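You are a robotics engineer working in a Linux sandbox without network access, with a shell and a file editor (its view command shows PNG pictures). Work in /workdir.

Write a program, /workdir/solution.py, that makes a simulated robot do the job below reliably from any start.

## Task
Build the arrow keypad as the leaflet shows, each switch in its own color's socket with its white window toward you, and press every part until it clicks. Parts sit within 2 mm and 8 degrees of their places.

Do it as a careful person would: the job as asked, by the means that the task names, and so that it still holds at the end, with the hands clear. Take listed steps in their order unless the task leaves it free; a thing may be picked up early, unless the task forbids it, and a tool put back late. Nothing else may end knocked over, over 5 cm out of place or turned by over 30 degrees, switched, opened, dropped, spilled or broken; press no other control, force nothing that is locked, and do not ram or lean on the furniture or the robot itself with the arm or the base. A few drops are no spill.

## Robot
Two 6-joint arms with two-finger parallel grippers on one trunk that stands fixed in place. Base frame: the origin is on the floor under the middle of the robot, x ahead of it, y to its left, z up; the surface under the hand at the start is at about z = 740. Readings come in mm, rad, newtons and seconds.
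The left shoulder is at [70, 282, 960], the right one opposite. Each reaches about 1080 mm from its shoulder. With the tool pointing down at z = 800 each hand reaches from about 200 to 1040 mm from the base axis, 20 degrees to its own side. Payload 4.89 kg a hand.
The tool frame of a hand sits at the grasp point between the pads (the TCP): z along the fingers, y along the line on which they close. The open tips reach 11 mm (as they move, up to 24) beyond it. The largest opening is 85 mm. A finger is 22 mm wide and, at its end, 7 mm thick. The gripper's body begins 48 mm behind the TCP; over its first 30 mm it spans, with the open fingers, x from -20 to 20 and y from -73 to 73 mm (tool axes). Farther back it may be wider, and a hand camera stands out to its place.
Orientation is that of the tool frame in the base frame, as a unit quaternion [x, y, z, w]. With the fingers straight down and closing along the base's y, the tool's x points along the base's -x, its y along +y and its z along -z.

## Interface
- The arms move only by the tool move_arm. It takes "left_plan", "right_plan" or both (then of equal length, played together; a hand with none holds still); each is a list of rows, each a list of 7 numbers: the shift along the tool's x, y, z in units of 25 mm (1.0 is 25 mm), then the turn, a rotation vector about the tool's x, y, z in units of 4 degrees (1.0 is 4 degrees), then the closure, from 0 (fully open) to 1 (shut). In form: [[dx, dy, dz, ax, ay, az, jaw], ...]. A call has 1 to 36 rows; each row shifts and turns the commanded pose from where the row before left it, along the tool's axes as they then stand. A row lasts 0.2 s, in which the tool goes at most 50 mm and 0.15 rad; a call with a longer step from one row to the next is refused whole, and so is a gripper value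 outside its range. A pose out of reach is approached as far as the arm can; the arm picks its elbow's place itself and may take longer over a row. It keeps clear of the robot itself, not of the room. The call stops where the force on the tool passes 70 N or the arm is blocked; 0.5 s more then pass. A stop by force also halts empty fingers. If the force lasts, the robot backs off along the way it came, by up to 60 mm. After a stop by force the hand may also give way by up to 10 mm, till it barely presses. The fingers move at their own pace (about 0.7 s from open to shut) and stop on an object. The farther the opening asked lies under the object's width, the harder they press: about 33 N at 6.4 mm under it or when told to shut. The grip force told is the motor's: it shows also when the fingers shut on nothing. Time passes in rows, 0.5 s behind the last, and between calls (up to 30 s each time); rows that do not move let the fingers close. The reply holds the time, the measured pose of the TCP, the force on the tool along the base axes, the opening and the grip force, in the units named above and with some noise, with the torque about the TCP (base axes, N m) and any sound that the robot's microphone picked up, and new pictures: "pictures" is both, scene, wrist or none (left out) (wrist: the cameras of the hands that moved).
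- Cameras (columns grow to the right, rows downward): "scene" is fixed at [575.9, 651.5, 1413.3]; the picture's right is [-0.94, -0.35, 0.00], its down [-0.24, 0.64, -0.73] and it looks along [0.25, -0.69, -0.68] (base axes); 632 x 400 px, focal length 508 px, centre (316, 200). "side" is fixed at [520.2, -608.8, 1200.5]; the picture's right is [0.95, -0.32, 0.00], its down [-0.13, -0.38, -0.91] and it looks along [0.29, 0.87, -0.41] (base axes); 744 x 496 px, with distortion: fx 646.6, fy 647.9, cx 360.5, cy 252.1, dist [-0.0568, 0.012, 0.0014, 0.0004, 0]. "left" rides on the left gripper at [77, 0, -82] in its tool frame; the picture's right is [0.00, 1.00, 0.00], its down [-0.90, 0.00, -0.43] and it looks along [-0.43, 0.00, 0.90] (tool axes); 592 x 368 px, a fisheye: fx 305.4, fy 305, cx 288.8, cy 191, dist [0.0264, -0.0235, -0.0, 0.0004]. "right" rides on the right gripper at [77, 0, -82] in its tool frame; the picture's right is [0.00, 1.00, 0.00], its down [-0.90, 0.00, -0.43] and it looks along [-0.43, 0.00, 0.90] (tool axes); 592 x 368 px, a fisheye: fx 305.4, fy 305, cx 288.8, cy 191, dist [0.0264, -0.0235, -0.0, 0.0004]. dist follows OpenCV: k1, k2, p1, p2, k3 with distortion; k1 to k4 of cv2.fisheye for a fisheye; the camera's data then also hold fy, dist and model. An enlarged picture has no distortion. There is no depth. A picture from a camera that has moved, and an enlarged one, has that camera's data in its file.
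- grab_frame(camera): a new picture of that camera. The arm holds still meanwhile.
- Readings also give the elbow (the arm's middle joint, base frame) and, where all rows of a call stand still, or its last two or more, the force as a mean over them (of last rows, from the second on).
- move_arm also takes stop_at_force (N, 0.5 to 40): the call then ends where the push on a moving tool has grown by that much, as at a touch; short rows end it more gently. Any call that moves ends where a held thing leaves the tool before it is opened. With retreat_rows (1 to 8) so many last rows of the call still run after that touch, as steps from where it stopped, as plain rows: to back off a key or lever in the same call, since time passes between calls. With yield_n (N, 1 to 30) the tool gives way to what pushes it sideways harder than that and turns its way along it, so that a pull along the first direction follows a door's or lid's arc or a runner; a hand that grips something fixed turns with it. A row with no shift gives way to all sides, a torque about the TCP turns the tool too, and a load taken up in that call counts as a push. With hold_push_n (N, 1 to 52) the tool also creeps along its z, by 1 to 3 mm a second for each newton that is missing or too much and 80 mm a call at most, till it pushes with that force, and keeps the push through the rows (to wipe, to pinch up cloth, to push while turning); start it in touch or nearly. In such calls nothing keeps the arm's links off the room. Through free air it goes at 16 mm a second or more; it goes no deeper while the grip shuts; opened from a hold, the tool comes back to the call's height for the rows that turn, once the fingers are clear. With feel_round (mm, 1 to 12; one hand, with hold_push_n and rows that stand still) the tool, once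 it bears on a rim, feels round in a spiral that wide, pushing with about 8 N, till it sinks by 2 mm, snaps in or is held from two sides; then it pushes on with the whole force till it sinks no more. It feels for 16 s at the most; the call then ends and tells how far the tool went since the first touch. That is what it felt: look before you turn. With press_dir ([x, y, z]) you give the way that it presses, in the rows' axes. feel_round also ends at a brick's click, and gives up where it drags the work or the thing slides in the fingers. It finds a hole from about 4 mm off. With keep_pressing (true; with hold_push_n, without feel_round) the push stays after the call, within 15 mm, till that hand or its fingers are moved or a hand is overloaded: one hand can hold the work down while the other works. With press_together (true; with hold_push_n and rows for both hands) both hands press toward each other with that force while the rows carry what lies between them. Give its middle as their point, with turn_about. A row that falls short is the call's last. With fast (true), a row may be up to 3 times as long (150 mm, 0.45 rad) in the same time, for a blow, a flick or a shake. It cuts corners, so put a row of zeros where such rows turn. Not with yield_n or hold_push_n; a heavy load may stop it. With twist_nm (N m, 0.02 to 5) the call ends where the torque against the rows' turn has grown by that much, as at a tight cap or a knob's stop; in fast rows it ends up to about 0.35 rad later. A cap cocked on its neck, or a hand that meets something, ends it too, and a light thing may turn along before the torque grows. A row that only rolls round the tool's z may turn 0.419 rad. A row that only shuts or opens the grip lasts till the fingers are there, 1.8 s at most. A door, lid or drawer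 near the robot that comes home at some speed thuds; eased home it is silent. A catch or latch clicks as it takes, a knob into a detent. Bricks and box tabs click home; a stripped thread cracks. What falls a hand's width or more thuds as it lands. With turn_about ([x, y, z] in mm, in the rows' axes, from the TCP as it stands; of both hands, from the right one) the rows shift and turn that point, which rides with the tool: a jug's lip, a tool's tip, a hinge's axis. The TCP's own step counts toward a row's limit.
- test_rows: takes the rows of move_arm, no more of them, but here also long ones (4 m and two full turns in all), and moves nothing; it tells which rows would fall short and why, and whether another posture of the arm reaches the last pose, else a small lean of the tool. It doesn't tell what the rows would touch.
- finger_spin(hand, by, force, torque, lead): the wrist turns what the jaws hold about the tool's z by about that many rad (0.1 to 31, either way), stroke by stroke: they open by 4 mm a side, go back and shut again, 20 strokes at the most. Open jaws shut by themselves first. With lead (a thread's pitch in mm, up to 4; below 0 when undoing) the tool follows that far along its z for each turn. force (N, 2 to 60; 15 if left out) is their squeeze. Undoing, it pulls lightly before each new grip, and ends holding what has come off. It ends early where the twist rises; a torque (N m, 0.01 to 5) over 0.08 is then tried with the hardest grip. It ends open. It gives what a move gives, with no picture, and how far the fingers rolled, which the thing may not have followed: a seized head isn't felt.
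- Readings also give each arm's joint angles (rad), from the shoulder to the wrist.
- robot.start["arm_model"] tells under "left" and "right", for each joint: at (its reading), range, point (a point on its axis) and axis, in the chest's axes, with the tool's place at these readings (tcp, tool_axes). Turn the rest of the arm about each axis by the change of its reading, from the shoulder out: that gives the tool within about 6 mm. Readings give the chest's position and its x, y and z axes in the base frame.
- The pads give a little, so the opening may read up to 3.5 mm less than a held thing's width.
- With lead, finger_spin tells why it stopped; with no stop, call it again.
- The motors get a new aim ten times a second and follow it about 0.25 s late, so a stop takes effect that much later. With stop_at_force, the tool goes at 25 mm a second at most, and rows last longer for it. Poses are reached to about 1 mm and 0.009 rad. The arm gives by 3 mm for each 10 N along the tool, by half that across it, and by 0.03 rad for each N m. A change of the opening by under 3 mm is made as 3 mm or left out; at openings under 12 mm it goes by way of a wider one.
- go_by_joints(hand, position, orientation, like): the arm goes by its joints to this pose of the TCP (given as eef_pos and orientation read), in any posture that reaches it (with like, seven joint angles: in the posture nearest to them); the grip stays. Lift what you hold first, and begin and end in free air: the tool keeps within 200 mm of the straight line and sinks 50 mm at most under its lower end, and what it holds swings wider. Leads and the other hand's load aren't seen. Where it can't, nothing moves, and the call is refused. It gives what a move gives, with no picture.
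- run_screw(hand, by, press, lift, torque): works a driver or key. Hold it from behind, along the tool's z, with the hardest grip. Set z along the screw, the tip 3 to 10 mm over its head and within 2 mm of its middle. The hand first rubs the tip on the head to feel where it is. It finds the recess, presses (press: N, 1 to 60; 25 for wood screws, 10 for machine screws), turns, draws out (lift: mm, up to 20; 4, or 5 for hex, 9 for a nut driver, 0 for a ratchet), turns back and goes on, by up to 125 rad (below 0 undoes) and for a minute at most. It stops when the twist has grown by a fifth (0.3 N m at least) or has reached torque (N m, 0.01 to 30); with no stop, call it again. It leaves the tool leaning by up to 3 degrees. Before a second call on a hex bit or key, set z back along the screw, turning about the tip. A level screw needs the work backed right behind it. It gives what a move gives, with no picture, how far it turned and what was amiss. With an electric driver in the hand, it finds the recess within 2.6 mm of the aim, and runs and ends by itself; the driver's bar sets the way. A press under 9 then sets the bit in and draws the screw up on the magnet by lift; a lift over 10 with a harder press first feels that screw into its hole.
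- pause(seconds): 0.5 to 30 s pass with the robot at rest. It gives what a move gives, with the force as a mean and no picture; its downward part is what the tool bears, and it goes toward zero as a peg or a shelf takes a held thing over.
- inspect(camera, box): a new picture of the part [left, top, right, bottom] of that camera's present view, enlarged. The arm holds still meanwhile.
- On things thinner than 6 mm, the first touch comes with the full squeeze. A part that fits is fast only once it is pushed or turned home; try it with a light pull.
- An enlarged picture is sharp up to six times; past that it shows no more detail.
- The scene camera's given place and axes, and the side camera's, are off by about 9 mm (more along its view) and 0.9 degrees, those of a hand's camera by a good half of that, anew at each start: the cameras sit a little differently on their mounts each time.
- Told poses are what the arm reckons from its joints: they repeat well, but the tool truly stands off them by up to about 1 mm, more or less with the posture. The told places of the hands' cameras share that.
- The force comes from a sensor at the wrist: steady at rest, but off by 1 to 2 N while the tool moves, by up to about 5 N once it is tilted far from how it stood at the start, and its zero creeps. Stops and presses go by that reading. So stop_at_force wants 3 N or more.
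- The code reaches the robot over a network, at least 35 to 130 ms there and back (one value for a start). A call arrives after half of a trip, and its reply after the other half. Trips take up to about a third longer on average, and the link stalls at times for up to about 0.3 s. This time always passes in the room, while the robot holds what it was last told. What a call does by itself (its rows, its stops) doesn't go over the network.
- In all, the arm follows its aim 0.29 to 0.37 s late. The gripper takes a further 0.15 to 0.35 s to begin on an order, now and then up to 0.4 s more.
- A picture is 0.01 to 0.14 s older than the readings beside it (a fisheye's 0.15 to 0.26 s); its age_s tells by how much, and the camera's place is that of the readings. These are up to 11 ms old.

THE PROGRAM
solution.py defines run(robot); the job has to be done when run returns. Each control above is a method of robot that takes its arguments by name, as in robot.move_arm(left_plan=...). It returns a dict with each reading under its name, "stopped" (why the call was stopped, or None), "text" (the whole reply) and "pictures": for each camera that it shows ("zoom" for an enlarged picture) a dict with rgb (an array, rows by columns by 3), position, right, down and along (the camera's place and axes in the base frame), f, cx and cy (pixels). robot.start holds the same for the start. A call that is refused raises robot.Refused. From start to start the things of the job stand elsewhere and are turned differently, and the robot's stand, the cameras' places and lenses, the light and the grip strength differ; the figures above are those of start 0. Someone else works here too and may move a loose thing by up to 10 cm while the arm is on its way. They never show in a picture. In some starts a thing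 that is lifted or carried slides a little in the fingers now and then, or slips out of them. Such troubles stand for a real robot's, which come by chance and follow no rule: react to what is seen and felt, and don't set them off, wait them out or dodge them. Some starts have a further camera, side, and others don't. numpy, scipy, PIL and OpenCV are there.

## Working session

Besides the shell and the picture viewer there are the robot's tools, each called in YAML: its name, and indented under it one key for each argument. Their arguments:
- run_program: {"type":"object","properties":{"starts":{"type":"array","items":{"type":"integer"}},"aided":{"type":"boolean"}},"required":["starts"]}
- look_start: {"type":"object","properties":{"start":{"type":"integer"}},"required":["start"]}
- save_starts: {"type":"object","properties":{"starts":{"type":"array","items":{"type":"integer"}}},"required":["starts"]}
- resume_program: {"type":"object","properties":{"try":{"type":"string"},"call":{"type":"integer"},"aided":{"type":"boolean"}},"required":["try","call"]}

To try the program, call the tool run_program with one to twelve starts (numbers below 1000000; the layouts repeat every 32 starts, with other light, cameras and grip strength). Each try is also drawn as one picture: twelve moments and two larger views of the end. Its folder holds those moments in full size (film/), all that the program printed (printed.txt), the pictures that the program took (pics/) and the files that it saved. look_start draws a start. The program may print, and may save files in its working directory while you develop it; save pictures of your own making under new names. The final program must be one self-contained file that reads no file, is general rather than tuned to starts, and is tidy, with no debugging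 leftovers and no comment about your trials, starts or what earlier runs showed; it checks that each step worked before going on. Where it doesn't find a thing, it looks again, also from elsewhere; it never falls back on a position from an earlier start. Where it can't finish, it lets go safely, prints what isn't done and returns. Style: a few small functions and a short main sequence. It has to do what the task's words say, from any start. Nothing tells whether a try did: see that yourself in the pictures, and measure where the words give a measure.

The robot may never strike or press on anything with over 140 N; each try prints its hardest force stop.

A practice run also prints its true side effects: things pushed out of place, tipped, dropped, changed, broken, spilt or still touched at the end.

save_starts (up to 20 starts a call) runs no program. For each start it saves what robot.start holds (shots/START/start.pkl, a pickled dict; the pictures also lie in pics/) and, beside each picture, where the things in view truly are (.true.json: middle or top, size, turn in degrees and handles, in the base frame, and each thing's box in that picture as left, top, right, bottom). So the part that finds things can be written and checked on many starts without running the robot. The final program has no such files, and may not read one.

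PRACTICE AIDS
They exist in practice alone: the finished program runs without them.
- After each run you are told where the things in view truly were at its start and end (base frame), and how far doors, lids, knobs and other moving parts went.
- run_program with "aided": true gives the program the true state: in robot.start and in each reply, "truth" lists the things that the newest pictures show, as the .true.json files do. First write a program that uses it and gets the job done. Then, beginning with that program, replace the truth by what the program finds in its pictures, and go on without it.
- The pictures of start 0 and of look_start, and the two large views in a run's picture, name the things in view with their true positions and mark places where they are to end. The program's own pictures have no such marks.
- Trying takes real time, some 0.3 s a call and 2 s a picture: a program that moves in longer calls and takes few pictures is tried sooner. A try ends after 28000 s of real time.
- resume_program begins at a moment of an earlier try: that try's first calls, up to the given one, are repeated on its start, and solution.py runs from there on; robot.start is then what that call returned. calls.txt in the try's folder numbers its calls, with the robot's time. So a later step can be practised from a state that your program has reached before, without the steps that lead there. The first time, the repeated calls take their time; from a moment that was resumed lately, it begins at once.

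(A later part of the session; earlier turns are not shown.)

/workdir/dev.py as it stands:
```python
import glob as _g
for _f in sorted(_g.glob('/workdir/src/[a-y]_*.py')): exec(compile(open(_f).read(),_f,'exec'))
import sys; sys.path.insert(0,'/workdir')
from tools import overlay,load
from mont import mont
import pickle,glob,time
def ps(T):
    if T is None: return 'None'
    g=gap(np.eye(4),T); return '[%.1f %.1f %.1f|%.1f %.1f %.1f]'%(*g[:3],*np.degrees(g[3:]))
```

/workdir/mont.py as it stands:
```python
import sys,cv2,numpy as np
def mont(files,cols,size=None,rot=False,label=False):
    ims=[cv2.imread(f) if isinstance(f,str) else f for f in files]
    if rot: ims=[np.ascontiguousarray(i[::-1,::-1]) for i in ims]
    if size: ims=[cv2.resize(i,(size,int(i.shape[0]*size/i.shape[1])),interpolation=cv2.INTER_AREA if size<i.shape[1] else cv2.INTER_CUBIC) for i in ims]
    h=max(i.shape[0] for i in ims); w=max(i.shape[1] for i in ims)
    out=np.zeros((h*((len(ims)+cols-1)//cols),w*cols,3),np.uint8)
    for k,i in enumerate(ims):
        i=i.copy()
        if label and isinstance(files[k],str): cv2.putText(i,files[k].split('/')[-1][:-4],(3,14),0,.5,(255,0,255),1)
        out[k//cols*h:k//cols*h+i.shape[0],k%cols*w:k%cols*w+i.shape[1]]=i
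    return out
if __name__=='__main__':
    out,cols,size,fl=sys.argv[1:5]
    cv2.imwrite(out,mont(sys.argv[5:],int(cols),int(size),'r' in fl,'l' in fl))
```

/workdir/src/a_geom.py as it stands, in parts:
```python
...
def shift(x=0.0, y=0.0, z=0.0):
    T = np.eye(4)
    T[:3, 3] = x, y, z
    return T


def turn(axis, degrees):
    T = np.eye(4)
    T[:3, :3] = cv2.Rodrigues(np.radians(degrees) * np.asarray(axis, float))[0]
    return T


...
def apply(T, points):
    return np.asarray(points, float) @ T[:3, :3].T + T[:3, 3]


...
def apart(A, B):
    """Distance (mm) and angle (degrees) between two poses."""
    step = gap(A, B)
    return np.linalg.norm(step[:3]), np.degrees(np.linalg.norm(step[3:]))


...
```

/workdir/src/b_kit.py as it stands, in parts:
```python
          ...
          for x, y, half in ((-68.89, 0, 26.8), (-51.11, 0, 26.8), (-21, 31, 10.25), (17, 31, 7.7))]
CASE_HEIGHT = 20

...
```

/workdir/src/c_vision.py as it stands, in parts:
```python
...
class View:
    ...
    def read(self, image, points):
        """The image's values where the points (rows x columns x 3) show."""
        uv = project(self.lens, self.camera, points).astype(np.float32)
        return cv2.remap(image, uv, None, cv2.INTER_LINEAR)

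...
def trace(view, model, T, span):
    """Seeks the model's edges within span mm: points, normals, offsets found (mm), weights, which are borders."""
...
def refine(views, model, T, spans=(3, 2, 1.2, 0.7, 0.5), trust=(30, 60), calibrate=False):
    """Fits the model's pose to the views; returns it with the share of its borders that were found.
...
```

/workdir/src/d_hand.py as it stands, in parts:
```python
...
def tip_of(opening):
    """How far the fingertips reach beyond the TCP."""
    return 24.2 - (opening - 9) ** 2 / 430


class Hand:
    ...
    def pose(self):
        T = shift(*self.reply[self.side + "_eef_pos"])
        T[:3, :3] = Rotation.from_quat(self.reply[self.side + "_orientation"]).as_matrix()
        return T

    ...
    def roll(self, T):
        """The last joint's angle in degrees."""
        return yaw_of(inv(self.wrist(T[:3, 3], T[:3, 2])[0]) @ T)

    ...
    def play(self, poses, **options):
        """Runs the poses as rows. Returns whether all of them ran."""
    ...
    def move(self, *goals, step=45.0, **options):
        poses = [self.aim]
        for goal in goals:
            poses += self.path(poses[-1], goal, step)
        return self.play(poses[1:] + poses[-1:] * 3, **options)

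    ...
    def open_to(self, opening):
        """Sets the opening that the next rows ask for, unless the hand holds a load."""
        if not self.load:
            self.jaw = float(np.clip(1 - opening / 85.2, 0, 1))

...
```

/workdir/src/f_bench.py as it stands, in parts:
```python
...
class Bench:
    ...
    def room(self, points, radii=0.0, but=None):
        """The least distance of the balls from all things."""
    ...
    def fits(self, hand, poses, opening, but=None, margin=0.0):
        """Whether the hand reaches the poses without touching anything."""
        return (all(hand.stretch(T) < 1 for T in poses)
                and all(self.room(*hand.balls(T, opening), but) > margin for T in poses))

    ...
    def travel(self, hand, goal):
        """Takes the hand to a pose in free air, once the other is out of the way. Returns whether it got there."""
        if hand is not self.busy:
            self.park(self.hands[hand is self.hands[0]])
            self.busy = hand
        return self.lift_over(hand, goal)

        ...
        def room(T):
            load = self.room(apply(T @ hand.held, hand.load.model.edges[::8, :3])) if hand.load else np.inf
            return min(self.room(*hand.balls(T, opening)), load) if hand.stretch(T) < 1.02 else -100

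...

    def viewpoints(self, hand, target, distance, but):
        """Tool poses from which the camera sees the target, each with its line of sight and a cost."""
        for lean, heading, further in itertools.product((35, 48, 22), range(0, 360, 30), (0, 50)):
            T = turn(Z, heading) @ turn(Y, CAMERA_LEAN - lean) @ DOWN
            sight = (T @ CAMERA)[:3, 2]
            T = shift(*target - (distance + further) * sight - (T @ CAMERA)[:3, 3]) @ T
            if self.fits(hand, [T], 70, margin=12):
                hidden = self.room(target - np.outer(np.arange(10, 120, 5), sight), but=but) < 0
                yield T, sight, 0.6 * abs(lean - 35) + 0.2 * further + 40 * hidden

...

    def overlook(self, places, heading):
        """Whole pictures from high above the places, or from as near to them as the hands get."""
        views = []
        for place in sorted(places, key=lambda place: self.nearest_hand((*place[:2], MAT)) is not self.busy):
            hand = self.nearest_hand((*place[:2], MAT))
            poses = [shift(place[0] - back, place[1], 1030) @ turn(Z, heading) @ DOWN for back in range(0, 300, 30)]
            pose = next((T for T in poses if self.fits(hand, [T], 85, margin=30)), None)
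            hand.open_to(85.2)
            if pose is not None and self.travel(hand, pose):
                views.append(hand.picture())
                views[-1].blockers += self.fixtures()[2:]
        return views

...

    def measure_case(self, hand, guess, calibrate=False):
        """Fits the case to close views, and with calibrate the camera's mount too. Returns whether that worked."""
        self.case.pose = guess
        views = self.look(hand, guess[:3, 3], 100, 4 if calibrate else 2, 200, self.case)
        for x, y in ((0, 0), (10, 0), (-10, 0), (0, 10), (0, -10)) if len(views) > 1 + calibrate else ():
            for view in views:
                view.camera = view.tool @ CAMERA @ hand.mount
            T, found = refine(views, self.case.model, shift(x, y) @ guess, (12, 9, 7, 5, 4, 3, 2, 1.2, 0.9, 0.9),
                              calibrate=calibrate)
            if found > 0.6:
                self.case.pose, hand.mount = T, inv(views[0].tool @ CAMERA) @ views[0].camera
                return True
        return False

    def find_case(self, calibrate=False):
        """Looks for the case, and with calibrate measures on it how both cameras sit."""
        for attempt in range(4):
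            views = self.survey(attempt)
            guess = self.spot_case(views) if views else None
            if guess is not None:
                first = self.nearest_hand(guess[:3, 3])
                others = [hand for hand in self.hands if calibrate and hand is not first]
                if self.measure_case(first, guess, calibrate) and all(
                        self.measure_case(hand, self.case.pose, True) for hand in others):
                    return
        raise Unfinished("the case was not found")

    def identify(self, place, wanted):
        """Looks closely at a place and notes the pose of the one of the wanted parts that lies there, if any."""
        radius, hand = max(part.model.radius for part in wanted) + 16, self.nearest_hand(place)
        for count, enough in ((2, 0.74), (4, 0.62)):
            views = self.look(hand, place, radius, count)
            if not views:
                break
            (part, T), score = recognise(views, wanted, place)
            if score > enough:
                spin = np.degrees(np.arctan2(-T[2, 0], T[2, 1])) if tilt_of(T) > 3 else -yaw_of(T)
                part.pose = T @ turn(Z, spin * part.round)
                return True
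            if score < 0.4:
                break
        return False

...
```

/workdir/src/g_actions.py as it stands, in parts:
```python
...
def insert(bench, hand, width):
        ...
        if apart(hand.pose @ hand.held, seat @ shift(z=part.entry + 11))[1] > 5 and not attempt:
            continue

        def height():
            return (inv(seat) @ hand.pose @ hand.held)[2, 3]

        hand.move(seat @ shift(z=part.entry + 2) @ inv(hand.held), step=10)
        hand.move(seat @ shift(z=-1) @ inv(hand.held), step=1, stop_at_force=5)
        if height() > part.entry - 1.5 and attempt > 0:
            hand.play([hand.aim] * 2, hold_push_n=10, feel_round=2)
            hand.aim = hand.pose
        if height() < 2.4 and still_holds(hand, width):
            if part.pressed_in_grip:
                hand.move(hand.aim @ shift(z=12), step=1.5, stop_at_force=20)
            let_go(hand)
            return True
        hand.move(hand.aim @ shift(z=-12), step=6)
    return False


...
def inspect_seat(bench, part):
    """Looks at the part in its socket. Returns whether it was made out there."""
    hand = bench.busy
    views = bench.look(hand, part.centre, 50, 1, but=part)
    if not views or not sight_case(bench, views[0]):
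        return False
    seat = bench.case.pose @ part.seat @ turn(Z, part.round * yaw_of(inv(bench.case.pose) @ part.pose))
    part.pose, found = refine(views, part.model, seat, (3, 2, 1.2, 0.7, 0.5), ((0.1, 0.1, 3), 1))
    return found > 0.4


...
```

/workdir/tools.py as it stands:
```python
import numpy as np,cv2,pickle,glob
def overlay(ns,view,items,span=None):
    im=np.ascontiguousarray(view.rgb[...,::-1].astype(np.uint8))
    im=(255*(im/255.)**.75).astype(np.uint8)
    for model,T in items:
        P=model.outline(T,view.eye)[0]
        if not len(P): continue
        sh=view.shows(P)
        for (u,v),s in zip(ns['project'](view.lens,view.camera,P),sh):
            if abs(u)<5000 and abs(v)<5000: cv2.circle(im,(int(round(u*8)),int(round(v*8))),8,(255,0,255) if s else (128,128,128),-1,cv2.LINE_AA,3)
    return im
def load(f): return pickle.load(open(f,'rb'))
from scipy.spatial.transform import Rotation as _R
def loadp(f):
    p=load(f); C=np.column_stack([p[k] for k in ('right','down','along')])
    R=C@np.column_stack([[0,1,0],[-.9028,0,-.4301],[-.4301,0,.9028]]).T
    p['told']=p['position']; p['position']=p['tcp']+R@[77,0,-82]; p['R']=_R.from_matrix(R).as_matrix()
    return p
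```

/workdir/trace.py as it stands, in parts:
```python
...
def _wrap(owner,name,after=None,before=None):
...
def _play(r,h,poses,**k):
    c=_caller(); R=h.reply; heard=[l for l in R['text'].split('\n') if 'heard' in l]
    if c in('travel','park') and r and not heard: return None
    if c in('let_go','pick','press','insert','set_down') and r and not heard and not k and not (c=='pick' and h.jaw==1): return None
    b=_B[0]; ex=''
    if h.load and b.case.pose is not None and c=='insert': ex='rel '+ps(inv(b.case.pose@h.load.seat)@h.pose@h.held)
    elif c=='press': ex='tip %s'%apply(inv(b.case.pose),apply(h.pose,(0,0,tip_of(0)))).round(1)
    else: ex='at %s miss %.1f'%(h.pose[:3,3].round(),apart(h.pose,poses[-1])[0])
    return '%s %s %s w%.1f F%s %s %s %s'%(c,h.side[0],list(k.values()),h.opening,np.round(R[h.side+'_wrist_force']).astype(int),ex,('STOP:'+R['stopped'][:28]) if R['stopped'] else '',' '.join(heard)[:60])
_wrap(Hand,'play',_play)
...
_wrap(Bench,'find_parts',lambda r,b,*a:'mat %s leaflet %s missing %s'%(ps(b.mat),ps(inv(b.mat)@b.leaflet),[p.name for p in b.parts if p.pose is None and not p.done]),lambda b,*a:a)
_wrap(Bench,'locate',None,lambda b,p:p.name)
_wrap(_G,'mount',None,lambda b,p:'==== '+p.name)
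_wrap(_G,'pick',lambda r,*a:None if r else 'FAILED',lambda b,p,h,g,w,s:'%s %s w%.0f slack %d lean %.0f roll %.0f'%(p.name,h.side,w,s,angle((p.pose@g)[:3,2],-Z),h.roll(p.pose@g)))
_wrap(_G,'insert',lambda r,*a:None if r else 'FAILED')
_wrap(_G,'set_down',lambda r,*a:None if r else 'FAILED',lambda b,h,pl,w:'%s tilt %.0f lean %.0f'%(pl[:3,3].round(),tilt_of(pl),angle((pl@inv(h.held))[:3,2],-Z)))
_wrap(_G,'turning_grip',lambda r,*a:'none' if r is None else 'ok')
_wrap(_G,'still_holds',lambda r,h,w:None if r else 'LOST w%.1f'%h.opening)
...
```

```bash
cd /workdir && cat collect.py m_c3.py | head -70; python3 -c "
exec(open('dev.py').read())
for k,v in load('mounts.pkl').items(): print(k,ps(v))"; du -sh runs/014_start24; df -h /workdir | tail -1
```

```text
for f in ('a_geom','c_vision','d_hand'): exec(open(f'/workdir/src/{f}.py').read())
import pickle
def run(robot):
    H={s:Hand(robot,s) for s in ('left','right')}
    truth={}
    for t in robot.start['truth']: truth[t['name'],tuple(t['centre'])]=t
    def keep(h,name,P,r,t=None):
        p,tool=h.picture(P,r); p=dict(p); p['tool']=tool; p['told']=p['position']; p['position']=(tool@CAMERA)[:3,3]; p['width']=h.opening; p['truth']=t; p['side']=h.side
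        pickle.dump(p,open(name+'.pkl','wb'))
    def lookpose(P,dist,yaw,pitch):
        R=turn(Z,yaw)@turn(Y,pitch)@DOWN; C=R@CAMERA
        return shift(*(P-dist*C[:3,2]-C[:3,3]))@R
    c=[t for t in truth.values() if t['name']=='keypad case'][0]
    for side,other in (('left','right'),('right','left')):
        h=H[side]; o=H[other]; sg=1 if side=='left' else -1
        o.move(shift(380,-560*sg,1050)@DOWN)
        P=np.array([*c['centre'][:2],770.])
        for i,(yaw,pitch) in enumerate(((0,10),(0,-25),(90,5),(90,-20),(-90,5),(-90,-20),(130*-sg,5))):
            T=lookpose(P,190,yaw,pitch)
            if h.stretch(T)>.99: print('skip',side,i); continue
            ok=h.move(T,rest=3); print(side,i,ok,np.round(gap(T,h.pose)[:3],1),round(h.roll(T)),np.degrees(h.reply[side+'_joint angles'][6]).round())
            keep(h,f'{side}_case{i}',P,80,c)
        h.move(shift(P[0]-230,100*sg,900)@turn(Z,90*-sg)@DOWN)
        for w in (85.2,45,26,16):
            h.open_to(w); h.play([h.aim]*8)
            keep(h,f'{side}_fing{int(w)}',apply(h.pose,(0,0,10)),w/2+18)
        h.open_to(85.2)
        for k,t in enumerate(truth.values()):
            if not any(n in t['name'] for n in ('switch','keycap','knob','module')): continue
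            P=np.array(t['centre'])
            if (P[1]>c['centre'][1])!=(sg>0): continue
            n=0
            for yaw,pitch in ((60,-15),(-60,-15),(0,15),(0,-30),(0,-10),(30,-25),(-30,-25)):
                T=lookpose(P,165,yaw,pitch)
                if h.stretch(T)>.99 or n>=4: continue
                h.move(T,rest=3); keep(h,f"part_{t['name'].replace(' ','-')}_{k}_{n}",P,32 if 'module' in t['name'] else 20,t); n+=1
exec(open('dev.py').read())
M=load('mounts.pkl'); m=case_model(); ims=[]
sh=Model([('blue',discs((3,3),(3,12),(2,13),at=a)) for a in SHAFTS],.5)
for i in (0,1,2,3,4):
    p=load(f'runs/010_start0/left_case{i}.pkl'); t=p['truth']; v=View(p,M[0,'left'])
    T,ok=refine([v],m,shift(*t['centre'][:2],770)@turn(Z,t['yaw']),(6,4,3,2,1.2,.7,.5,.5))
    for a in SHAFTS:
        G=v.screen(apply(T,(*a,6)),12,360); im=v.read(v.rgb,G)[...,::-1].astype(np.uint8).copy()
        P=sh.outline(T,v.eye)[0]; c=G[180,180]; n=unit(c-v.eye); Q=v.eye+(P-v.eye)*(((c-v.eye)@n)/((P-v.eye)@n))[:,None]
        for q in Q: cv2.circle(im,(int(round((q-G[0,0])@unit(G[0,1]-G[0,0])*359/24)),int(round((q-G[0,0])@unit(G[1,0]-G[0,0])*359/24))),1,(255,0,255),-1)
        ims.append(im)
cv2.imwrite('v/a.png',mont(ims[0::2]+ims[1::2],5))
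(0, 'left') [3.8 -1.4 9.5|-0.6 -0.3 0.3]
(0, 'right') [-3.2 6.2 -1.1|0.9 0.6 0.3]
(28, 'left') [3.3 0.3 7.4|-0.2 -0.3 -0.0]
(28, 'right') [1.7 3.0 -4.4|-0.1 -0.2 0.1]
(11, 'left') [1.9 -0.6 -6.4|0.3 0.4 -0.3]
(11, 'right') [-2.6 0.6 10.1|0.1 -0.1 -0.0]
(17, 'left') [-2.3 -0.3 -8.3|-0.1 -0.3 0.1]
(17, 'right') [-2.5 -6.8 -3.4|-0.5 -0.1 0.6]
1.6G	runs/014_start24
/dev/vda        252G  3.9G   78G   5% /
```

```bash
cd /workdir/runs/014_start24 && sed -n '596,700p' log.txt | cut -c1-170; echo ...; sed -n '1261,1367p' log.txt | grep -v "recognise\|survey\|find_parts" | cut -c1-170
```

```text
4999 mount ==== blue switch
4999  pick blue switch left w16 slack 18 lean 0 roll 70
5004   refine -> pick found 0.16 d[-0.1 -0.4 0.1|0.1 -0.0 0.2] k379
5004  pick -> FAILED
5004  locate blue switch
5016   recognise -> blue switch 0.95 at [ 773. -103.  758.] tilt 0 yaw -98 of 1 k380
5016  pick blue switch right w16 slack 18 lean 0 roll -68
5020   refine -> pick found 0.93 d[0.3 0.2 0.2|-0.0 0.1 -0.0] k381
5021   play -> pick r [6] w25.9 F[1 1 0] at [ 772. -103.  780.] miss 0.9  
5024   play -> pick r [] w15.7 F[1 1 0] at [ 772. -103.  780.] miss 0.2  
5025   play -> pick r [] w15.7 F[ 1  1 -1] at [ 772. -103.  806.] miss 0.4  
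5028  refine -> sight_load found 0.55 d[0.5 -0.0 -0.1|-1.8 0.4 1.3] k382
5029  held change [-0.1 -0.6 0.1|-0.4 1.8 -1.3] True
5029  refine -> sight_case found 0.39 d[0.6 2.7 2.1|-0.1 0.0 2.9] k383
5029  refine -> sight_case found 0.87 d[0.8 0.7 6.1|-0.1 0.0 3.2] k384
5034  play -> insert r [5] w15.7 F[1 1 0] rel [0.2 -0.5 2.2|-0.1 0.0 0.2] STOP:stopped in row 14 (right han 
5041  play -> press r [8] w0.0 F[ 1  1 -1] tip [ 12.2 -30.   15.4]  
5045  play -> press r [28] w0.0 F[-3 -1 23] tip [ 12.  -29.6  10.6]  heard: snap
5048  refine -> sight_case found 0.95 d[0.1 0.2 0.4|-0.2 -0.2 0.1] k385
5048  refine -> inspect_seat found 0.71 d[-0.0 -0.0 0.1|0.6 -0.2 0.4] k386
5048  height_in_socket -> 0.10
5048 mount ==== red switch
5048  pick red switch left w16 slack 18 lean 0 roll -19
5055   refine -> pick found 0.99 d[-1.5 -0.0 -0.1|-0.1 -0.3 0.0] k387
5056   play -> pick l [6] w26.7 F[ 0  0 -2] at [736. 338. 764.] miss 0.6  
5058   play -> pick l [] w15.1 F[ 0 -1 -2] at [736. 338. 764.] miss 0.4  
5059   play -> pick l [] w15.1 F[ 0  0 -3] at [736. 338. 789.] miss 0.3  
5063  refine -> sight_load found 0.83 d[-0.2 0.6 0.4|-0.1 0.3 -1.4] k388
5063  refine -> sight_case found 0.17 d[-2.7 1.2 -0.8|-0.0 -0.0 -0.4] k389
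5063  refine -> sight_case found 0.86 d[-1.7 -0.3 -6.0|-0.0 0.0 -3.4] k390
5066  play -> insert l [5] w15.1 F[ 0  0 -2] rel [-0.4 0.5 8.3|0.4 0.1 -0.1] STOP:stopped in row 7 (left hand) 
5070  refine -> sight_load found 0.77 d[-0.0 0.0 0.1|0.1 -0.2 -0.1] k391
5070  refine -> sight_case found 0.86 d[0.3 0.1 -0.2|-0.0 -0.0 0.0] k392
5073  play -> insert l [5] w15.1 F[-1  0 -1] rel [0.1 0.2 8.8|0.1 -0.1 -0.2] STOP:stopped in row 7 (left hand) 
5097  play -> insert l [10, 2] w15.1 F[-6 -1  8] rel [-0.5 -0.2 8.6|-0.4 -0.1 -0.8]  
5101  refine -> sight_load found 0.79 d[-0.0 -0.0 0.0|-0.1 0.0 -0.1] k393
5101  refine -> sight_case found 0.85 d[-0.0 -0.1 0.1|-0.0 0.0 -0.0] k394
5104  play -> insert l [5] w15.1 F[ 0  0 -2] rel [0.1 0.1 8.3|-0.0 0.3 0.0] STOP:stopped in row 7 (left hand) 
5129  play -> insert l [10, 2] w15.1 F[-2  1  6] rel [0.1 1.0 8.1|-0.0 0.1 -0.9]  
5133  refine -> sight_load found 0.72 d[0.1 -0.0 -0.1|-0.1 -0.1 -0.0] k395
5133  refine -> sight_case found 0.88 d[-0.3 -0.0 0.0|0.0 0.0 0.0] k396
5136  play -> insert l [5] w15.1 F[ 0  1 -2] rel [0.6 0.1 8.3|-0.1 0.1 0.1] STOP:stopped in row 7 (left hand) 
5160  play -> insert l [10, 2] w15.1 F[-2 -4  5] rel [-1.7 -0.6 8.3|0.2 -0.1 -0.1]  
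5164  refine -> sight_load found 0.74 d[-0.0 -0.0 0.0|0.1 0.3 0.0] k397
5164  refine -> sight_case found 0.87 d[0.3 0.3 0.1|-0.0 -0.1 0.0] k398
5167  play -> insert l [5] w15.1 F[ 0  1 -2] rel [0.2 0.3 8.1|-0.0 -0.0 0.0] STOP:stopped in row 7 (left hand) 
5191  play -> insert l [10, 2] w15.1 F[-4  0  5] rel [0.1 1.5 8.1|-0.4 0.2 -0.9]  
5193  insert -> FAILED
5193  set_down [664. -72. 758.] tilt 0 lean 0
5195   play -> travel l [] w0.0 F[ 0  0 -2] at [663. -73. 806.] miss 1.2 STOP:stopped in row 10 (left hand 
5195   lift_over -> FAILED left [663.8 -72.6 806.5|44.0 174.2 0.0]
5195  set_down -> FAILED
5195  still_holds -> LOST w0.0
5195  locate red switch
5195   find_parts (0,)
5205    survey -> 4 views k399
5219    recognise -> controller 0.59 at [526.  59. 739.] tilt 0 yaw 59 of 1 k400
5238    recognise -> controller 0.48 at [527.  58. 739.] tilt 0 yaw 59 of 1 k401
5246    recognise -> red switch 0.03 at [529.  53. 744.] tilt 0 yaw 0 of 1 k402
5256    recognise -> red switch 0.97 at [666. -72. 758.] tilt 0 yaw -116 of 1 k403
5268    recognise -> controller 0.38 at [768.  77. 800.] tilt 62 yaw -89 of 1 k404
5268   find_parts -> mat [749.3 74.9 750.0|-0.0 0.0 -1.7] leaflet [160.9 -2.1 -10.0|0.0 -0.0 1.7] missing ['controller']
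5268  pick red switch right w16 slack 18 lean 0 roll 45
5276   refine -> pick found 1.00 d[-0.1 0.2 -0.1|0.1 -0.2 -0.1] k405
5278   play -> pick r [6] w27.3 F[ 1  1 -1] at [666. -72. 780.] miss 0.4  
5280   play -> pick r [] w15.7 F[ 1  2 -1] at [666. -72. 780.] miss 0.1  
5281   play -> pick r [] w15.7 F[ 1  1 -2] at [666. -72. 805.] miss 0.2  
5284  refine -> sight_load found 0.79 d[0.2 -0.8 -0.1|-1.5 -1.0 1.0] k406
5284  held change [-0.1 -0.7 0.1|1.5 -1.0 -1.0] True
5284  refine -> sight_case found 0.20 d[1.4 -0.6 -0.1|0.1 -0.0 1.7] k407
5285  refine -> sight_case found 0.87 d[0.8 -1.0 5.9|0.2 0.1 3.3] k408
5289  play -> insert r [5] w15.7 F[2 1 0] rel [0.4 0.0 2.2|0.1 0.2 0.0] STOP:stopped in row 13 (right han 
5297  play -> press r [8] w0.0 F[2 1 0] tip [12.9 -7.9 15.6]  
5301  play -> press r [28] w0.0 F[-5 -3 24] tip [12.4 -7.3 10.4]  heard: snap
5305  refine -> sight_case found 0.95 d[0.1 -0.1 0.2|-0.1 0.1 0.1] k409
5305  refine -> inspect_seat found 0.76 d[0.0 -0.0 0.0|-0.0 -0.2 0.4] k410
5305  height_in_socket -> 0.04
5305 mount ==== yellow switch
5305  find_parts ()
5318   survey -> 4 views k411
5332   recognise -> controller 0.59 at [527.  59. 739.] tilt 0 yaw 59 of 1 k412
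5351   recognise -> controller 0.59 at [526.  59. 739.] tilt 0 yaw 59 of 1 k413
5362   recognise -> controller 0.49 at [778. 101. 779.] tilt 65 yaw 90 of 1 k414
5379   recognise -> controller 0.25 at [770. 103. 804.] tilt 53 yaw -170 of 1 k415
5379  find_parts -> mat [750.7 82.5 750.0|0.0 0.0 0.9] leaflet [161.3 -1.0 -10.0|-0.0 -0.0 1.1] missing ['controller']
5380  turning_grip -> ok
5380  pick yellow switch right w16 slack 18 lean 6 roll 112
5389   refine -> pick found 1.00 d[0.3 0.2 -0.0|-0.0 -0.1 0.0] k416
5391   play -> pick r [6] w26.5 F[1 2 0] at [ 727. -125.  778.] miss 0.4  
5393   play -> pick r [] w15.7 F[ 1  1 -1] at [ 727. -125.  778.] miss 0.2  
5394   play -> pick r [] w15.7 F[ 1  2 -1] at [ 727. -124.  803.] miss 0.6  
5394  set_down [676. -78. 758.] tilt 0 lean 6
5398   play -> travel r [] w0.0 F[ 1  1 -2] at [678. -85. 831.] miss 27.5 STOP:stopped in row 20 (right han 
5398   lift_over -> FAILED right [671.6 -80.5 804.2|-45.1 168.3 2.4]
5398  set_down -> FAILED
5398  still_holds -> LOST w0.0
5398  locate yellow switch
5398   find_parts (0,)
5411    survey -> 4 views k417
5425    recognise -> yellow switch 0.98 at [690. -89. 758.] tilt 0 yaw 93 of 1 k418
5437    recognise -> controller 0.32 at [528.  57. 737.] tilt 0 yaw 59 of 1 k419
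5437   find_parts -> mat [750.1 82.2 750.0|0.0 0.0 0.9] leaflet [161.8 -2.9 -10.0|-0.0 -0.0 1.1] missing ['controller']
5437  pick yellow switch left w16 slack 18 lean 0 roll 57
5441   refine -> pick found 0.17 d[0.2 -0.1 -0.0|0.0 -0.1 -0.0] k420
5443   play -> pick l [6] w26.7 F[ 0  0 -3] at [690. -90. 780.] miss 0.6  
...
8665 mount ==== back knob
8721  turning_grip -> ok
8721  pick back knob left w20 slack 18 lean 0 roll 75
8725   refine -> pick found 0.95 d[1.2 0.9 -0.1|-0.2 0.4 -0.2] k708
8727   play -> pick l [6] w30.8 F[ 0  2 -2] at [870.  59. 774.] miss 0.4  
8732   play -> pick l [] w20.0 F[-2  2 -1] at [869.  59. 774.] miss 0.5  
8734   play -> pick l [] w20.0 F[-1  2 -4] at [870.  58. 798.] miss 0.7  
8734  set_down [682. -72. 750.] tilt 0 lean 0
8738   refine -> sight_load found 0.88 d[0.5 0.5 0.1|-1.0 0.7 -0.0] k709
8739   play -> set_down l [6] w20.0 F[-1  2 -3] at [687. -76. 788.] miss 0.8  
8741   play -> set_down l [3] w20.0 F[-1  2 -3] at [686. -76. 781.] miss 0.3  
8744  locate back knob
8755  pick back knob right w20 slack 18 lean 0 roll -12
8759   refine -> pick found 0.95 d[-0.2 -0.2 -0.1|0.3 -0.2 0.0] k711
8761   play -> pick r [6] w30.5 F[ 0  1 -2] at [682. -74. 777.] miss 0.6  
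8763   play -> pick r [] w19.7 F[ 0  1 -2] at [682. -74. 777.] miss 0.2  
8764   play -> pick r [] w19.7 F[ 0  1 -3] at [682. -74. 802.] miss 0.3  
8768  refine -> sight_load found 0.95 d[0.5 -0.6 -0.5|0.4 -0.2 -0.1] k712
8768  refine -> sight_case found 0.97 d[-1.9 -0.5 5.2|-0.2 -0.2 3.2] k713
8771  play -> insert r [5] w19.7 F[ 0  1 -2] rel [-0.2 0.3 7.3|0.1 -0.1 59.7] STOP:stopped in row 8 (right hand 
8775  refine -> sight_load found 0.93 d[0.2 0.1 -0.2|0.4 -0.1 0.1] k714
8775  refine -> sight_case found 0.96 d[-0.2 0.2 0.5|0.1 0.1 -0.0] k715
8779  play -> insert r [5] w19.7 F[ 1  1 -2] rel [-0.2 0.3 7.6|-0.3 0.1 60.4] STOP:stopped in row 9 (right hand 
8783  refine -> sight_load found 0.91 d[0.1 0.0 -0.1|0.2 0.0 0.0] k716
8783  refine -> sight_case found 0.96 d[0.2 -0.1 -0.2|0.1 0.1 0.0] k717
8788  play -> insert r [5] w19.7 F[0 1 0] rel [0.2 -0.0 0.3|-0.2 0.0 59.7]  
8794  play -> press r [8] w0.0 F[ 0  2 -2] tip [64.2 27.3 21.9]  
8798  play -> press r [28] w0.0 F[-2  2  1] tip [64.  28.2 19.7] STOP:stopped in row 14 (right han heard: snap
8802  refine -> sight_case found 0.99 d[-0.6 -0.2 -0.2|0.0 0.1 -0.0] k718
8802  refine -> inspect_seat found 0.89 d[-0.0 -0.0 0.2|0.2 -0.1 -0.1] k719
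8802  height_in_socket -> 0.15
8802 mount ==== front knob
8878  turning_grip -> ok
8878  pick front knob left w20 slack 18 lean 6 roll 71
8884   refine -> pick found 0.96 d[1.1 0.3 0.1|-0.1 0.3 -0.2] k725
8886   play -> pick l [6] w31.3 F[-1  1 -1] at [661.  46. 774.] miss 0.6  
8890   play -> pick l [] w19.2 F[-1  2  0] at [661.  46. 775.] miss 0.4  
8892   play -> pick l [] w19.2 F[ 0  1 -3] at [661.  46. 800.] miss 0.8  
8892  set_down [670. -78. 750.] tilt 0 lean 6
8895   play -> travel l [] w1.6 F[-1  1 -3] at [676. -82. 812.] miss 4.4 STOP:stopped in row 14 (left hand 
8895   lift_over -> FAILED left [676.0 -81.5 808.0|45.1 168.3 -2.4]
8895  set_down -> FAILED
8895  still_holds -> LOST w1.6
8895  locate front knob
9007  turning_grip -> ok
9007  pick front knob left w20 slack 18 lean 42 roll -169
9014   refine -> pick found 0.17 d[0.1 -0.5 0.1|0.0 0.0 0.2] k735
9015   play -> pick l [6] w30.8 F[-3  3  2] at [652. -47. 775.] miss 1.3  
9020   play -> pick l [] w19.2 F[-1  2  2] at [653. -47. 775.] miss 0.6  
9022   play -> pick l [] w19.2 F[ 0  0 -2] at [652. -47. 798.] miss 2.1  
9022  set_down [669. -77. 752.] tilt 10 lean 38
9029   refine -> sight_load found 0.16 d[0.3 0.3 0.4|-0.1 0.1 0.1] k736
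9029   held change [3.5 0.8 7.0|-1.0 -1.5 1.2] True
9031   play -> set_down l [6] w19.2 F[ 0  0 -2] at [652. -67. 788.] miss 0.5  
9033   play -> set_down l [3] w19.2 F[ 0  0 -2] at [652. -67. 782.] miss 0.7  
9035  locate front knob
9046  pick front knob right w20 slack 18 lean 0 roll -11
9051   refine -> pick found 0.97 d[-0.0 -0.1 -0.2|-0.0 -0.3 -0.1] k738
9052   play -> pick r [6] w31.3 F[ 1  1 -2] at [660. -75. 776.] miss 0.5  
9055   play -> pick r [] w19.7 F[ 1  1 -2] at [660. -75. 776.] miss 0.2  
9057   play -> pick r [] w19.7 F[ 1  2 -3] at [660. -75. 801.] miss 0.3  
9060  refine -> sight_load found 0.84 d[0.2 -0.7 -0.3|0.2 0.0 -0.1] k739
9061  refine -> sight_case found 0.92 d[-0.0 1.5 0.9|0.3 -0.0 -0.0] k740
9064  play -> insert r [5] w19.7 F[ 0  0 -2] rel [-0.5 0.5 7.8|-0.2 -0.2 60.0] STOP:stopped in row 8 (right hand 
9069  refine -> sight_load found 0.83 d[-0.1 0.1 0.0|0.7 0.2 0.0] k741
9069  refine -> sight_case found 0.94 d[0.1 -0.1 -0.2|0.1 -0.0 0.0] k742
9073  play -> insert r [5] w19.7 F[ 1  1 -2] rel [-0.4 0.5 7.9|0.1 -0.1 60.0] STOP:stopped in row 9 (right hand 
9077  refine -> sight_load found 0.82 d[0.0 0.1 -0.0|0.4 0.1 0.1] k743
9077  refine -> sight_case found 0.92 d[0.1 0.1 0.1|0.0 -0.0 -0.0] k744
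9082  play -> insert r [5] w19.7 F[ 0  1 -3] rel [0.0 -0.1 7.6|-0.2 -0.0 60.1] STOP:stopped in row 9 (right hand 
9085  refine -> sight_load found 0.83 d[0.0 -0.0 -0.0|-0.3 0.1 -0.0] k745
9086  refine -> sight_case found 0.94 d[-0.2 -0.1 -0.1|-0.0 0.0 -0.1] k746
9092  play -> insert r [5] w19.7 F[0 2 2] rel [0.2 0.5 0.9|0.1 -0.0 59.6]  
9097  play -> press r [8] w0.0 F[ 1  1 -2] tip [ 64.1 -11.5  23. ]  
9100  play -> press r [28] w0.0 F[-1  1  0] tip [ 64.4 -11.4  19.7] STOP:stopped in row 15 (right han heard: snap
9104  refine -> sight_case found 0.95 d[-0.3 -0.1 -0.2|-0.2 0.0 0.1] k747
9104  refine -> inspect_seat found 0.96 d[-0.0 -0.0 0.0|0.0 -0.1 -0.1] k748
9104  height_in_socket -> 0.03
9107 END sim time 11073.3
```

```bash
cd /workdir && rm -rf runs/014_start24/pics runs/014_start24/k*.pkl && cat > ed.py <<'E'
def sub(f,a,b):
    f='/workdir/'+(f if '.' in f else __import__('glob').glob('/workdir/src/'+f+'_*.py')[0][9:])
    s=open(f).read(); assert s.count(a)==1,(f,s.count(a),a); open(f,'w').write(s.replace(a,b))
def between(f,a,b,new):
    f='/workdir/'+(f if '.' in f else __import__('glob').glob('/workdir/src/'+f+'_*.py')[0][9:])
    s=open(f).read(); i=s.index(a); j=s.index(b,i+1) if b else len(s); open(f,'w').write(s[:i]+new+s[j:])
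E
python3 - <<'E'
from ed import *
between('f','    def viewpoints(','    def overlook(','''    def viewpoints(self, hand, target, lean, distance, but):
        """Tool poses from which the camera sees the target at about this lean, each with a cost."""
        for more, heading, further in itertools.product((0, 13, -13), range(0, 360, 30), (0, 50)):
            T = turn(Z, heading) @ turn(Y, CAMERA_LEAN - lean - more) @ DOWN
            sight = (T @ CAMERA)[:3, 2]
            T = shift(*target - (distance + further) * sight - (T @ CAMERA)[:3, 3]) @ T
            if self.fits(hand, [T], 70, margin=12):
                hidden = self.room(target - np.outer(np.arange(10, 120, 5), sight), but=but) < 0
                yield T, 0.6 * abs(more) + 0.2 * further + 40 * hidden

    def look(self, hand, target, radius, leans=(35, 35), distance=165, but=None):
        """Enlarged views of the target from well separated directions, one for each lean from the vertical."""
        options, views = {lean: list(self.viewpoints(hand, target, lean, distance, but)) for lean in set(leans)}, []
        hand.open_to(70)
        for lean in leans:
            costs = [cost + 0.06 * abs(hand.roll(T) - hand.roll(hand.aim))
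                     - 0.55 * min([90] + [apart(T, view.tool)[1] for view in views]) for T, cost in options[lean]]
            if any(self.travel(hand, options[lean][index][0]) for index in np.argsort(costs)[:3]):
                views.append(self.view(hand, target, radius))
        return views

    def touch(self, hand, spot):
        """The height at which the closed fingertips meet something near a spot, or None."""
        tools = [shift(*spot) @ turn(Z, heading) @ shift(z=tip_of(0)) @ DOWN for heading in range(0, 360, 45)]
        tools = [T for T in tools if self.fits(hand, [shift(z=4) @ T, shift(z=30) @ T], 0)]
        hand.open_to(0)
        if not tools or not self.travel(hand, shift(z=15) @ min(tools, key=lambda T: apart(T, hand.aim)[1])):
            return None
        missed = hand.move(shift(z=-8) @ hand.aim, step=8, stop_at_force=4) and hand.move(
            shift(z=-14) @ hand.aim, step=1, stop_at_force=4)
        height = hand.pose[2, 3] - tip_of(0)
        hand.move(shift(z=25) @ hand.aim)
        return None if missed else height

''')
between('f','    def measure_case(','    def find_case(','''    def measure_case(self, hand, guess, calibrate=False):
        """Fits the case to close views, and with calibrate the camera's mount too. Returns whether that worked."""
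        case, spans = self.case, (12, 9, 7, 5, 4, 3, 2, 1.2, 0.9, 0.9)
        case.pose = guess
        views = self.look(hand, guess[:3, 3], 100, (8, 48, 48, 8) if calibrate else (30, 30), 200, case)
        for x, y in ((0, 0), (10, 0), (-10, 0), (0, 10), (0, -10)) if len(views) > 1 + calibrate else ():
            for view in views:
                view.camera = view.tool @ CAMERA @ hand.mount
            case.pose, found = refine(views, case.model, shift(x, y) @ guess, spans, calibrate=calibrate)
            if found > 0.6:
                spot = apply(case.pose, BARE_PLATE)
                felt = self.touch(hand, spot) if calibrate else None
                if felt is not None and abs(felt - spot[2]) < 5:
                    start = shift(z=felt - spot[2]) @ case.pose
                    case.pose = refine(views, case.model, start, spans[4:], ((5, 5, 0.01), 2), True)[0]
                hand.mount = inv(views[0].tool @ CAMERA) @ views[0].camera
                return True
        return False

''')
sub('f','''        for count, enough in ((2, 0.74), (4, 0.62)):
            views = self.look(hand, place, radius, count)
''','''        for leans, enough in (((35, 35), 0.74), ((22, 40, 40, 40), 0.62)):
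            views = self.look(hand, place, radius, leans)
''')
sub('g','50, 1, but=part','50, (35,), but=part')
sub('b','CASE_HEIGHT = 20','CASE_HEIGHT, BARE_PLATE = 20, (-26, -5, 0)')
sub('g','''        if height() > part.entry - 1.5 and attempt > 0:
            hand.play([hand.aim] * 2, hold_push_n=10, feel_round=2)
            hand.aim = hand.pose
        if height() < 2.4 and''','''        if part.round and 2.7 < height() < part.entry - 1.5:
            hand.move(seat @ shift(z=-1) @ inv(hand.held), step=1, stop_at_force=14)
        if height() > max(part.entry - 5, 2.7) and attempt > 1:
            hand.play([hand.aim] * 2, hold_push_n=10, feel_round=2)
            hand.aim = hand.pose
        if height() < 2.7 and''')
sub('trace.py','''_wrap(Bench,'locate',None,lambda b,p:p.name)''','''_wrap(Bench,'locate',None,lambda b,p:p.name)
_wrap(Bench,'touch',lambda r,b,h,s:'%s expected %.2f'%(r,s[2]))
class Watchdog(Exception): pass
def _dog(*a,**k):
    if time.time()-_t0>LIMIT: raise Watchdog('time')
_wrap(Hand,'picture',_dog)''')
sub('trace.py',"('STOP:'+R['stopped'][:28])","('STOP:'+re.sub(r'stopped in row|\\(.*?hand\\)','',R['stopped'])[:24])")
sub('trace.py',"if c in('let_go','pick','press','insert','set_down') and r and not heard and not k and not (c=='pick' and h.jaw==1): return None","if c in('let_go','pick','press','insert','set_down','touch') and r and not heard and list(k.values()) in([],[6],[8],[4]): return None")
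sub('trace.py',"_wrap(_G,'pick',lambda r,*a:None if r else 'FAILED',","_wrap(_G,'pick',lambda r,b,p,h,*a:'w%.1f'%h.opening+('' if r else ' FAILED'),")
E
cat > solution.py <<'E'
LIMIT = 800
exec(open('/workdir/dev.py').read())
exec(open('/workdir/trace.py').read())
E
python3 -c "exec(open('dev.py').read())"
```

```text
(no output)
```

run_program:
  starts: [24,28]

```text
start 24: the program ran to its end; ended at 862 s after 329 calls; force stops 0; side effects: keypad controller is still touched; picture: runs/015_start24/film.png
truly, at the start (base frame, mm): keypad case middle [755.0, 80.0, 766.0], turned -90.0 degrees; purple controller module middle [839.0, -49.0, 757.0], turned 73.0 degrees; display module middle [656.0, -20.0, 756.0], turned -81.0 degrees; blue key switch middle [773.0, -102.0, 759.0], turned -99.0 degrees; red key switch middle [738.0, 338.0, 749.0], turned -65.0 degrees; yellow key switch middle [727.0, -129.0, 759.0], turned -9.0 degrees; green key switch middle [564.0, 153.0, 749.0], turned -115.0 degrees; blue keycap middle [871.0, 218.0, 756.0], turned 135.0 degrees; red keycap middle [570.0, 333.0, 746.0], turned 11.0 degrees; yellow keycap middle [663.0, 340.0, 746.0], turned -111.0 degrees; green keycap middle [655.0, 188.0, 756.0], turned 169.0 degrees; knurled knob middle [869.0, 64.0, 758.0], turned 176.0 degrees; knurled knob middle [660.0, 53.0, 758.0], turned -47.0 degrees; blue serial card middle [683.0, -192.0, 781.0], turned 180.0 degrees; red processor card middle [715.0, -192.0, 781.0], turned 180.0 degrees; white video card middle [747.0, -192.0, 781.0], turned 180.0 degrees
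truly, at the end (base frame, mm): keypad case middle [766.0, 85.0, 766.0], turned -87.0 degrees; purple controller module middle [763.0, 145.0, 796.0], turned -87.0 degrees; display module middle [674.0, 69.0, 756.0], turned 7.0 degrees; blue key switch middle [773.0, -102.0, 759.0], turned -99.0 degrees; red key switch middle [738.0, 338.0, 749.0], turned -65.0 degrees; yellow key switch middle [727.0, -129.0, 759.0], turned -9.0 degrees; green key switch middle [564.0, 153.0, 749.0], turned -115.0 degrees; blue keycap middle [871.0, 218.0, 756.0], turned 135.0 degrees; red keycap middle [570.0, 333.0, 746.0], turned 11.0 degrees; yellow keycap middle [663.0, 340.0, 746.0], turned -111.0 degrees; green keycap middle [655.0, 188.0, 756.0], turned 169.0 degrees; knurled knob middle [869.0, 64.0, 758.0], turned 176.0 degrees; knurled knob middle [652.0, 42.0, 758.0], turned -35.0 degrees; teal kit board middle [755.0, 80.0, 748.0], turned -90.0 degrees; keypad leaflet middle [1012.0, 87.0, 873.0], turned -90.0 degrees; blue usb plug middle [792.0, 408.0, 745.0], turned -90.0 degrees
The display is not mounted: it didn't go home.
, in mount
    if not bring(bench, part):
           ~~~~~^^^^^^^^^^^^^
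  File "/workdir/src/g_actions.py", line 262, in bring
    done = pick(bench, part, *plan) and insert(bench, plan[0], plan[2])
                                        ~~~~~~^^^^^^^^^^^^^^^^^^^^^^^^^
  File "<string>", line 21, in w
  File "/workdir/src/g_actions.py", line 193, in insert
    view = bench.view(hand, apply(seat, 10 * Z), 55)
  File "/workdir/src/f_bench.py", line 115, in view
    view = hand.picture(target, radius)
  File "<string>", line 25, in w
  File "<string>", line 58, in _dog
<run_path>.Watchdog: time

start 28: the program ran to its end; ended at 936 s after 364 calls; force stops 0; side effects: none; picture: runs/015_start28/film.png
truly, at the start (base frame, mm): keypad case middle [605.0, -20.0, 766.0], turned -90.0 degrees; purple controller module middle [628.0, -197.0, 757.0], turned -111.0 degrees; display module middle [505.0, -70.0, 756.0], turned 82.0 degrees; blue key switch middle [736.0, -151.0, 748.0], turned -40.0 degrees; red key switch middle [565.0, 282.0, 749.0], turned 114.0 degrees; yellow key switch middle [577.0, 167.0, 759.0], turned 15.0 degrees; green key switch middle [393.0, 166.0, 749.0], turned -129.0 degrees; blue keycap middle [691.0, 58.0, 756.0], turned -127.0 degrees; red keycap middle [582.0, 115.0, 756.0], turned 100.0 degrees; yellow keycap middle [717.0, 189.0, 756.0], turned -89.0 degrees; green keycap middle [576.0, -148.0, 756.0], turned -148.0 degrees; knurled knob middle [699.0, -155.0, 758.0], turned -84.0 degrees; knurled knob middle [533.0, -155.0, 758.0], turned 18.0 degrees; blue serial card middle [533.0, -292.0, 781.0], turned 180.0 degrees; red processor card middle [565.0, -292.0, 781.0], turned 180.0 degrees; blue usb plug middle [642.0, 372.0, 745.0], turned -90.0 degrees
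truly, at the end (base frame, mm): keypad case middle [600.0, -22.0, 766.0], turned -89.0 degrees; purple controller module middle [600.0, 38.0, 779.0], turned -89.0 degrees; display module middle [631.0, -20.0, 779.0], turned -89.0 degrees; blue key switch middle [736.0, -151.0, 748.0], turned -40.0 degrees; red key switch middle [592.0, -34.0, 771.0], turned -89.0 degrees; yellow key switch middle [570.0, -13.0, 771.0], turned -89.0 degrees; green key switch middle [393.0, 166.0, 749.0], turned -129.0 degrees; blue keycap middle [691.0, 58.0, 756.0], turned -127.0 degrees; red keycap middle [582.0, 115.0, 756.0], turned 100.0 degrees; yellow keycap middle [717.0, 189.0, 756.0], turned -89.0 degrees; green keycap middle [576.0, -148.0, 756.0], turned -148.0 degrees; knurled knob middle [699.0, -155.0, 758.0], turned -84.0 degrees; knurled knob middle [533.0, -155.0, 758.0], turned 18.0 degrees; teal kit board middle [605.0, -20.0, 748.0], turned -90.0 degrees; keypad leaflet middle [863.0, -24.0, 873.0], turned -92.0 degrees; red processor card middle [565.0, -292.0, 781.0], turned 180.0 degrees
The blue switch is not mounted: it didn't go home.
ht_in_socket(bench, part) if inspect_seat(bench, part) else None
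                                              ~~~~~~~~~~~~^^^^^^^^^^^^^
  File "/workdir/src/g_actions.py", line 246, in inspect_seat
    views = bench.look(hand, part.centre, 50, (35,), but=part)
  File "/workdir/src/f_bench.py", line 137, in look
    views.append(self.view(hand, target, radius))
                 ~~~~~~~~~^^^^^^^^^^^^^^^^^^^^^^
  File "/workdir/src/f_bench.py", line 115, in view
    view = hand.picture(target, radius)
  File "<string>", line 25, in w
  File "<string>", line 58, in _dog
<run_path>.Watchdog: time
```

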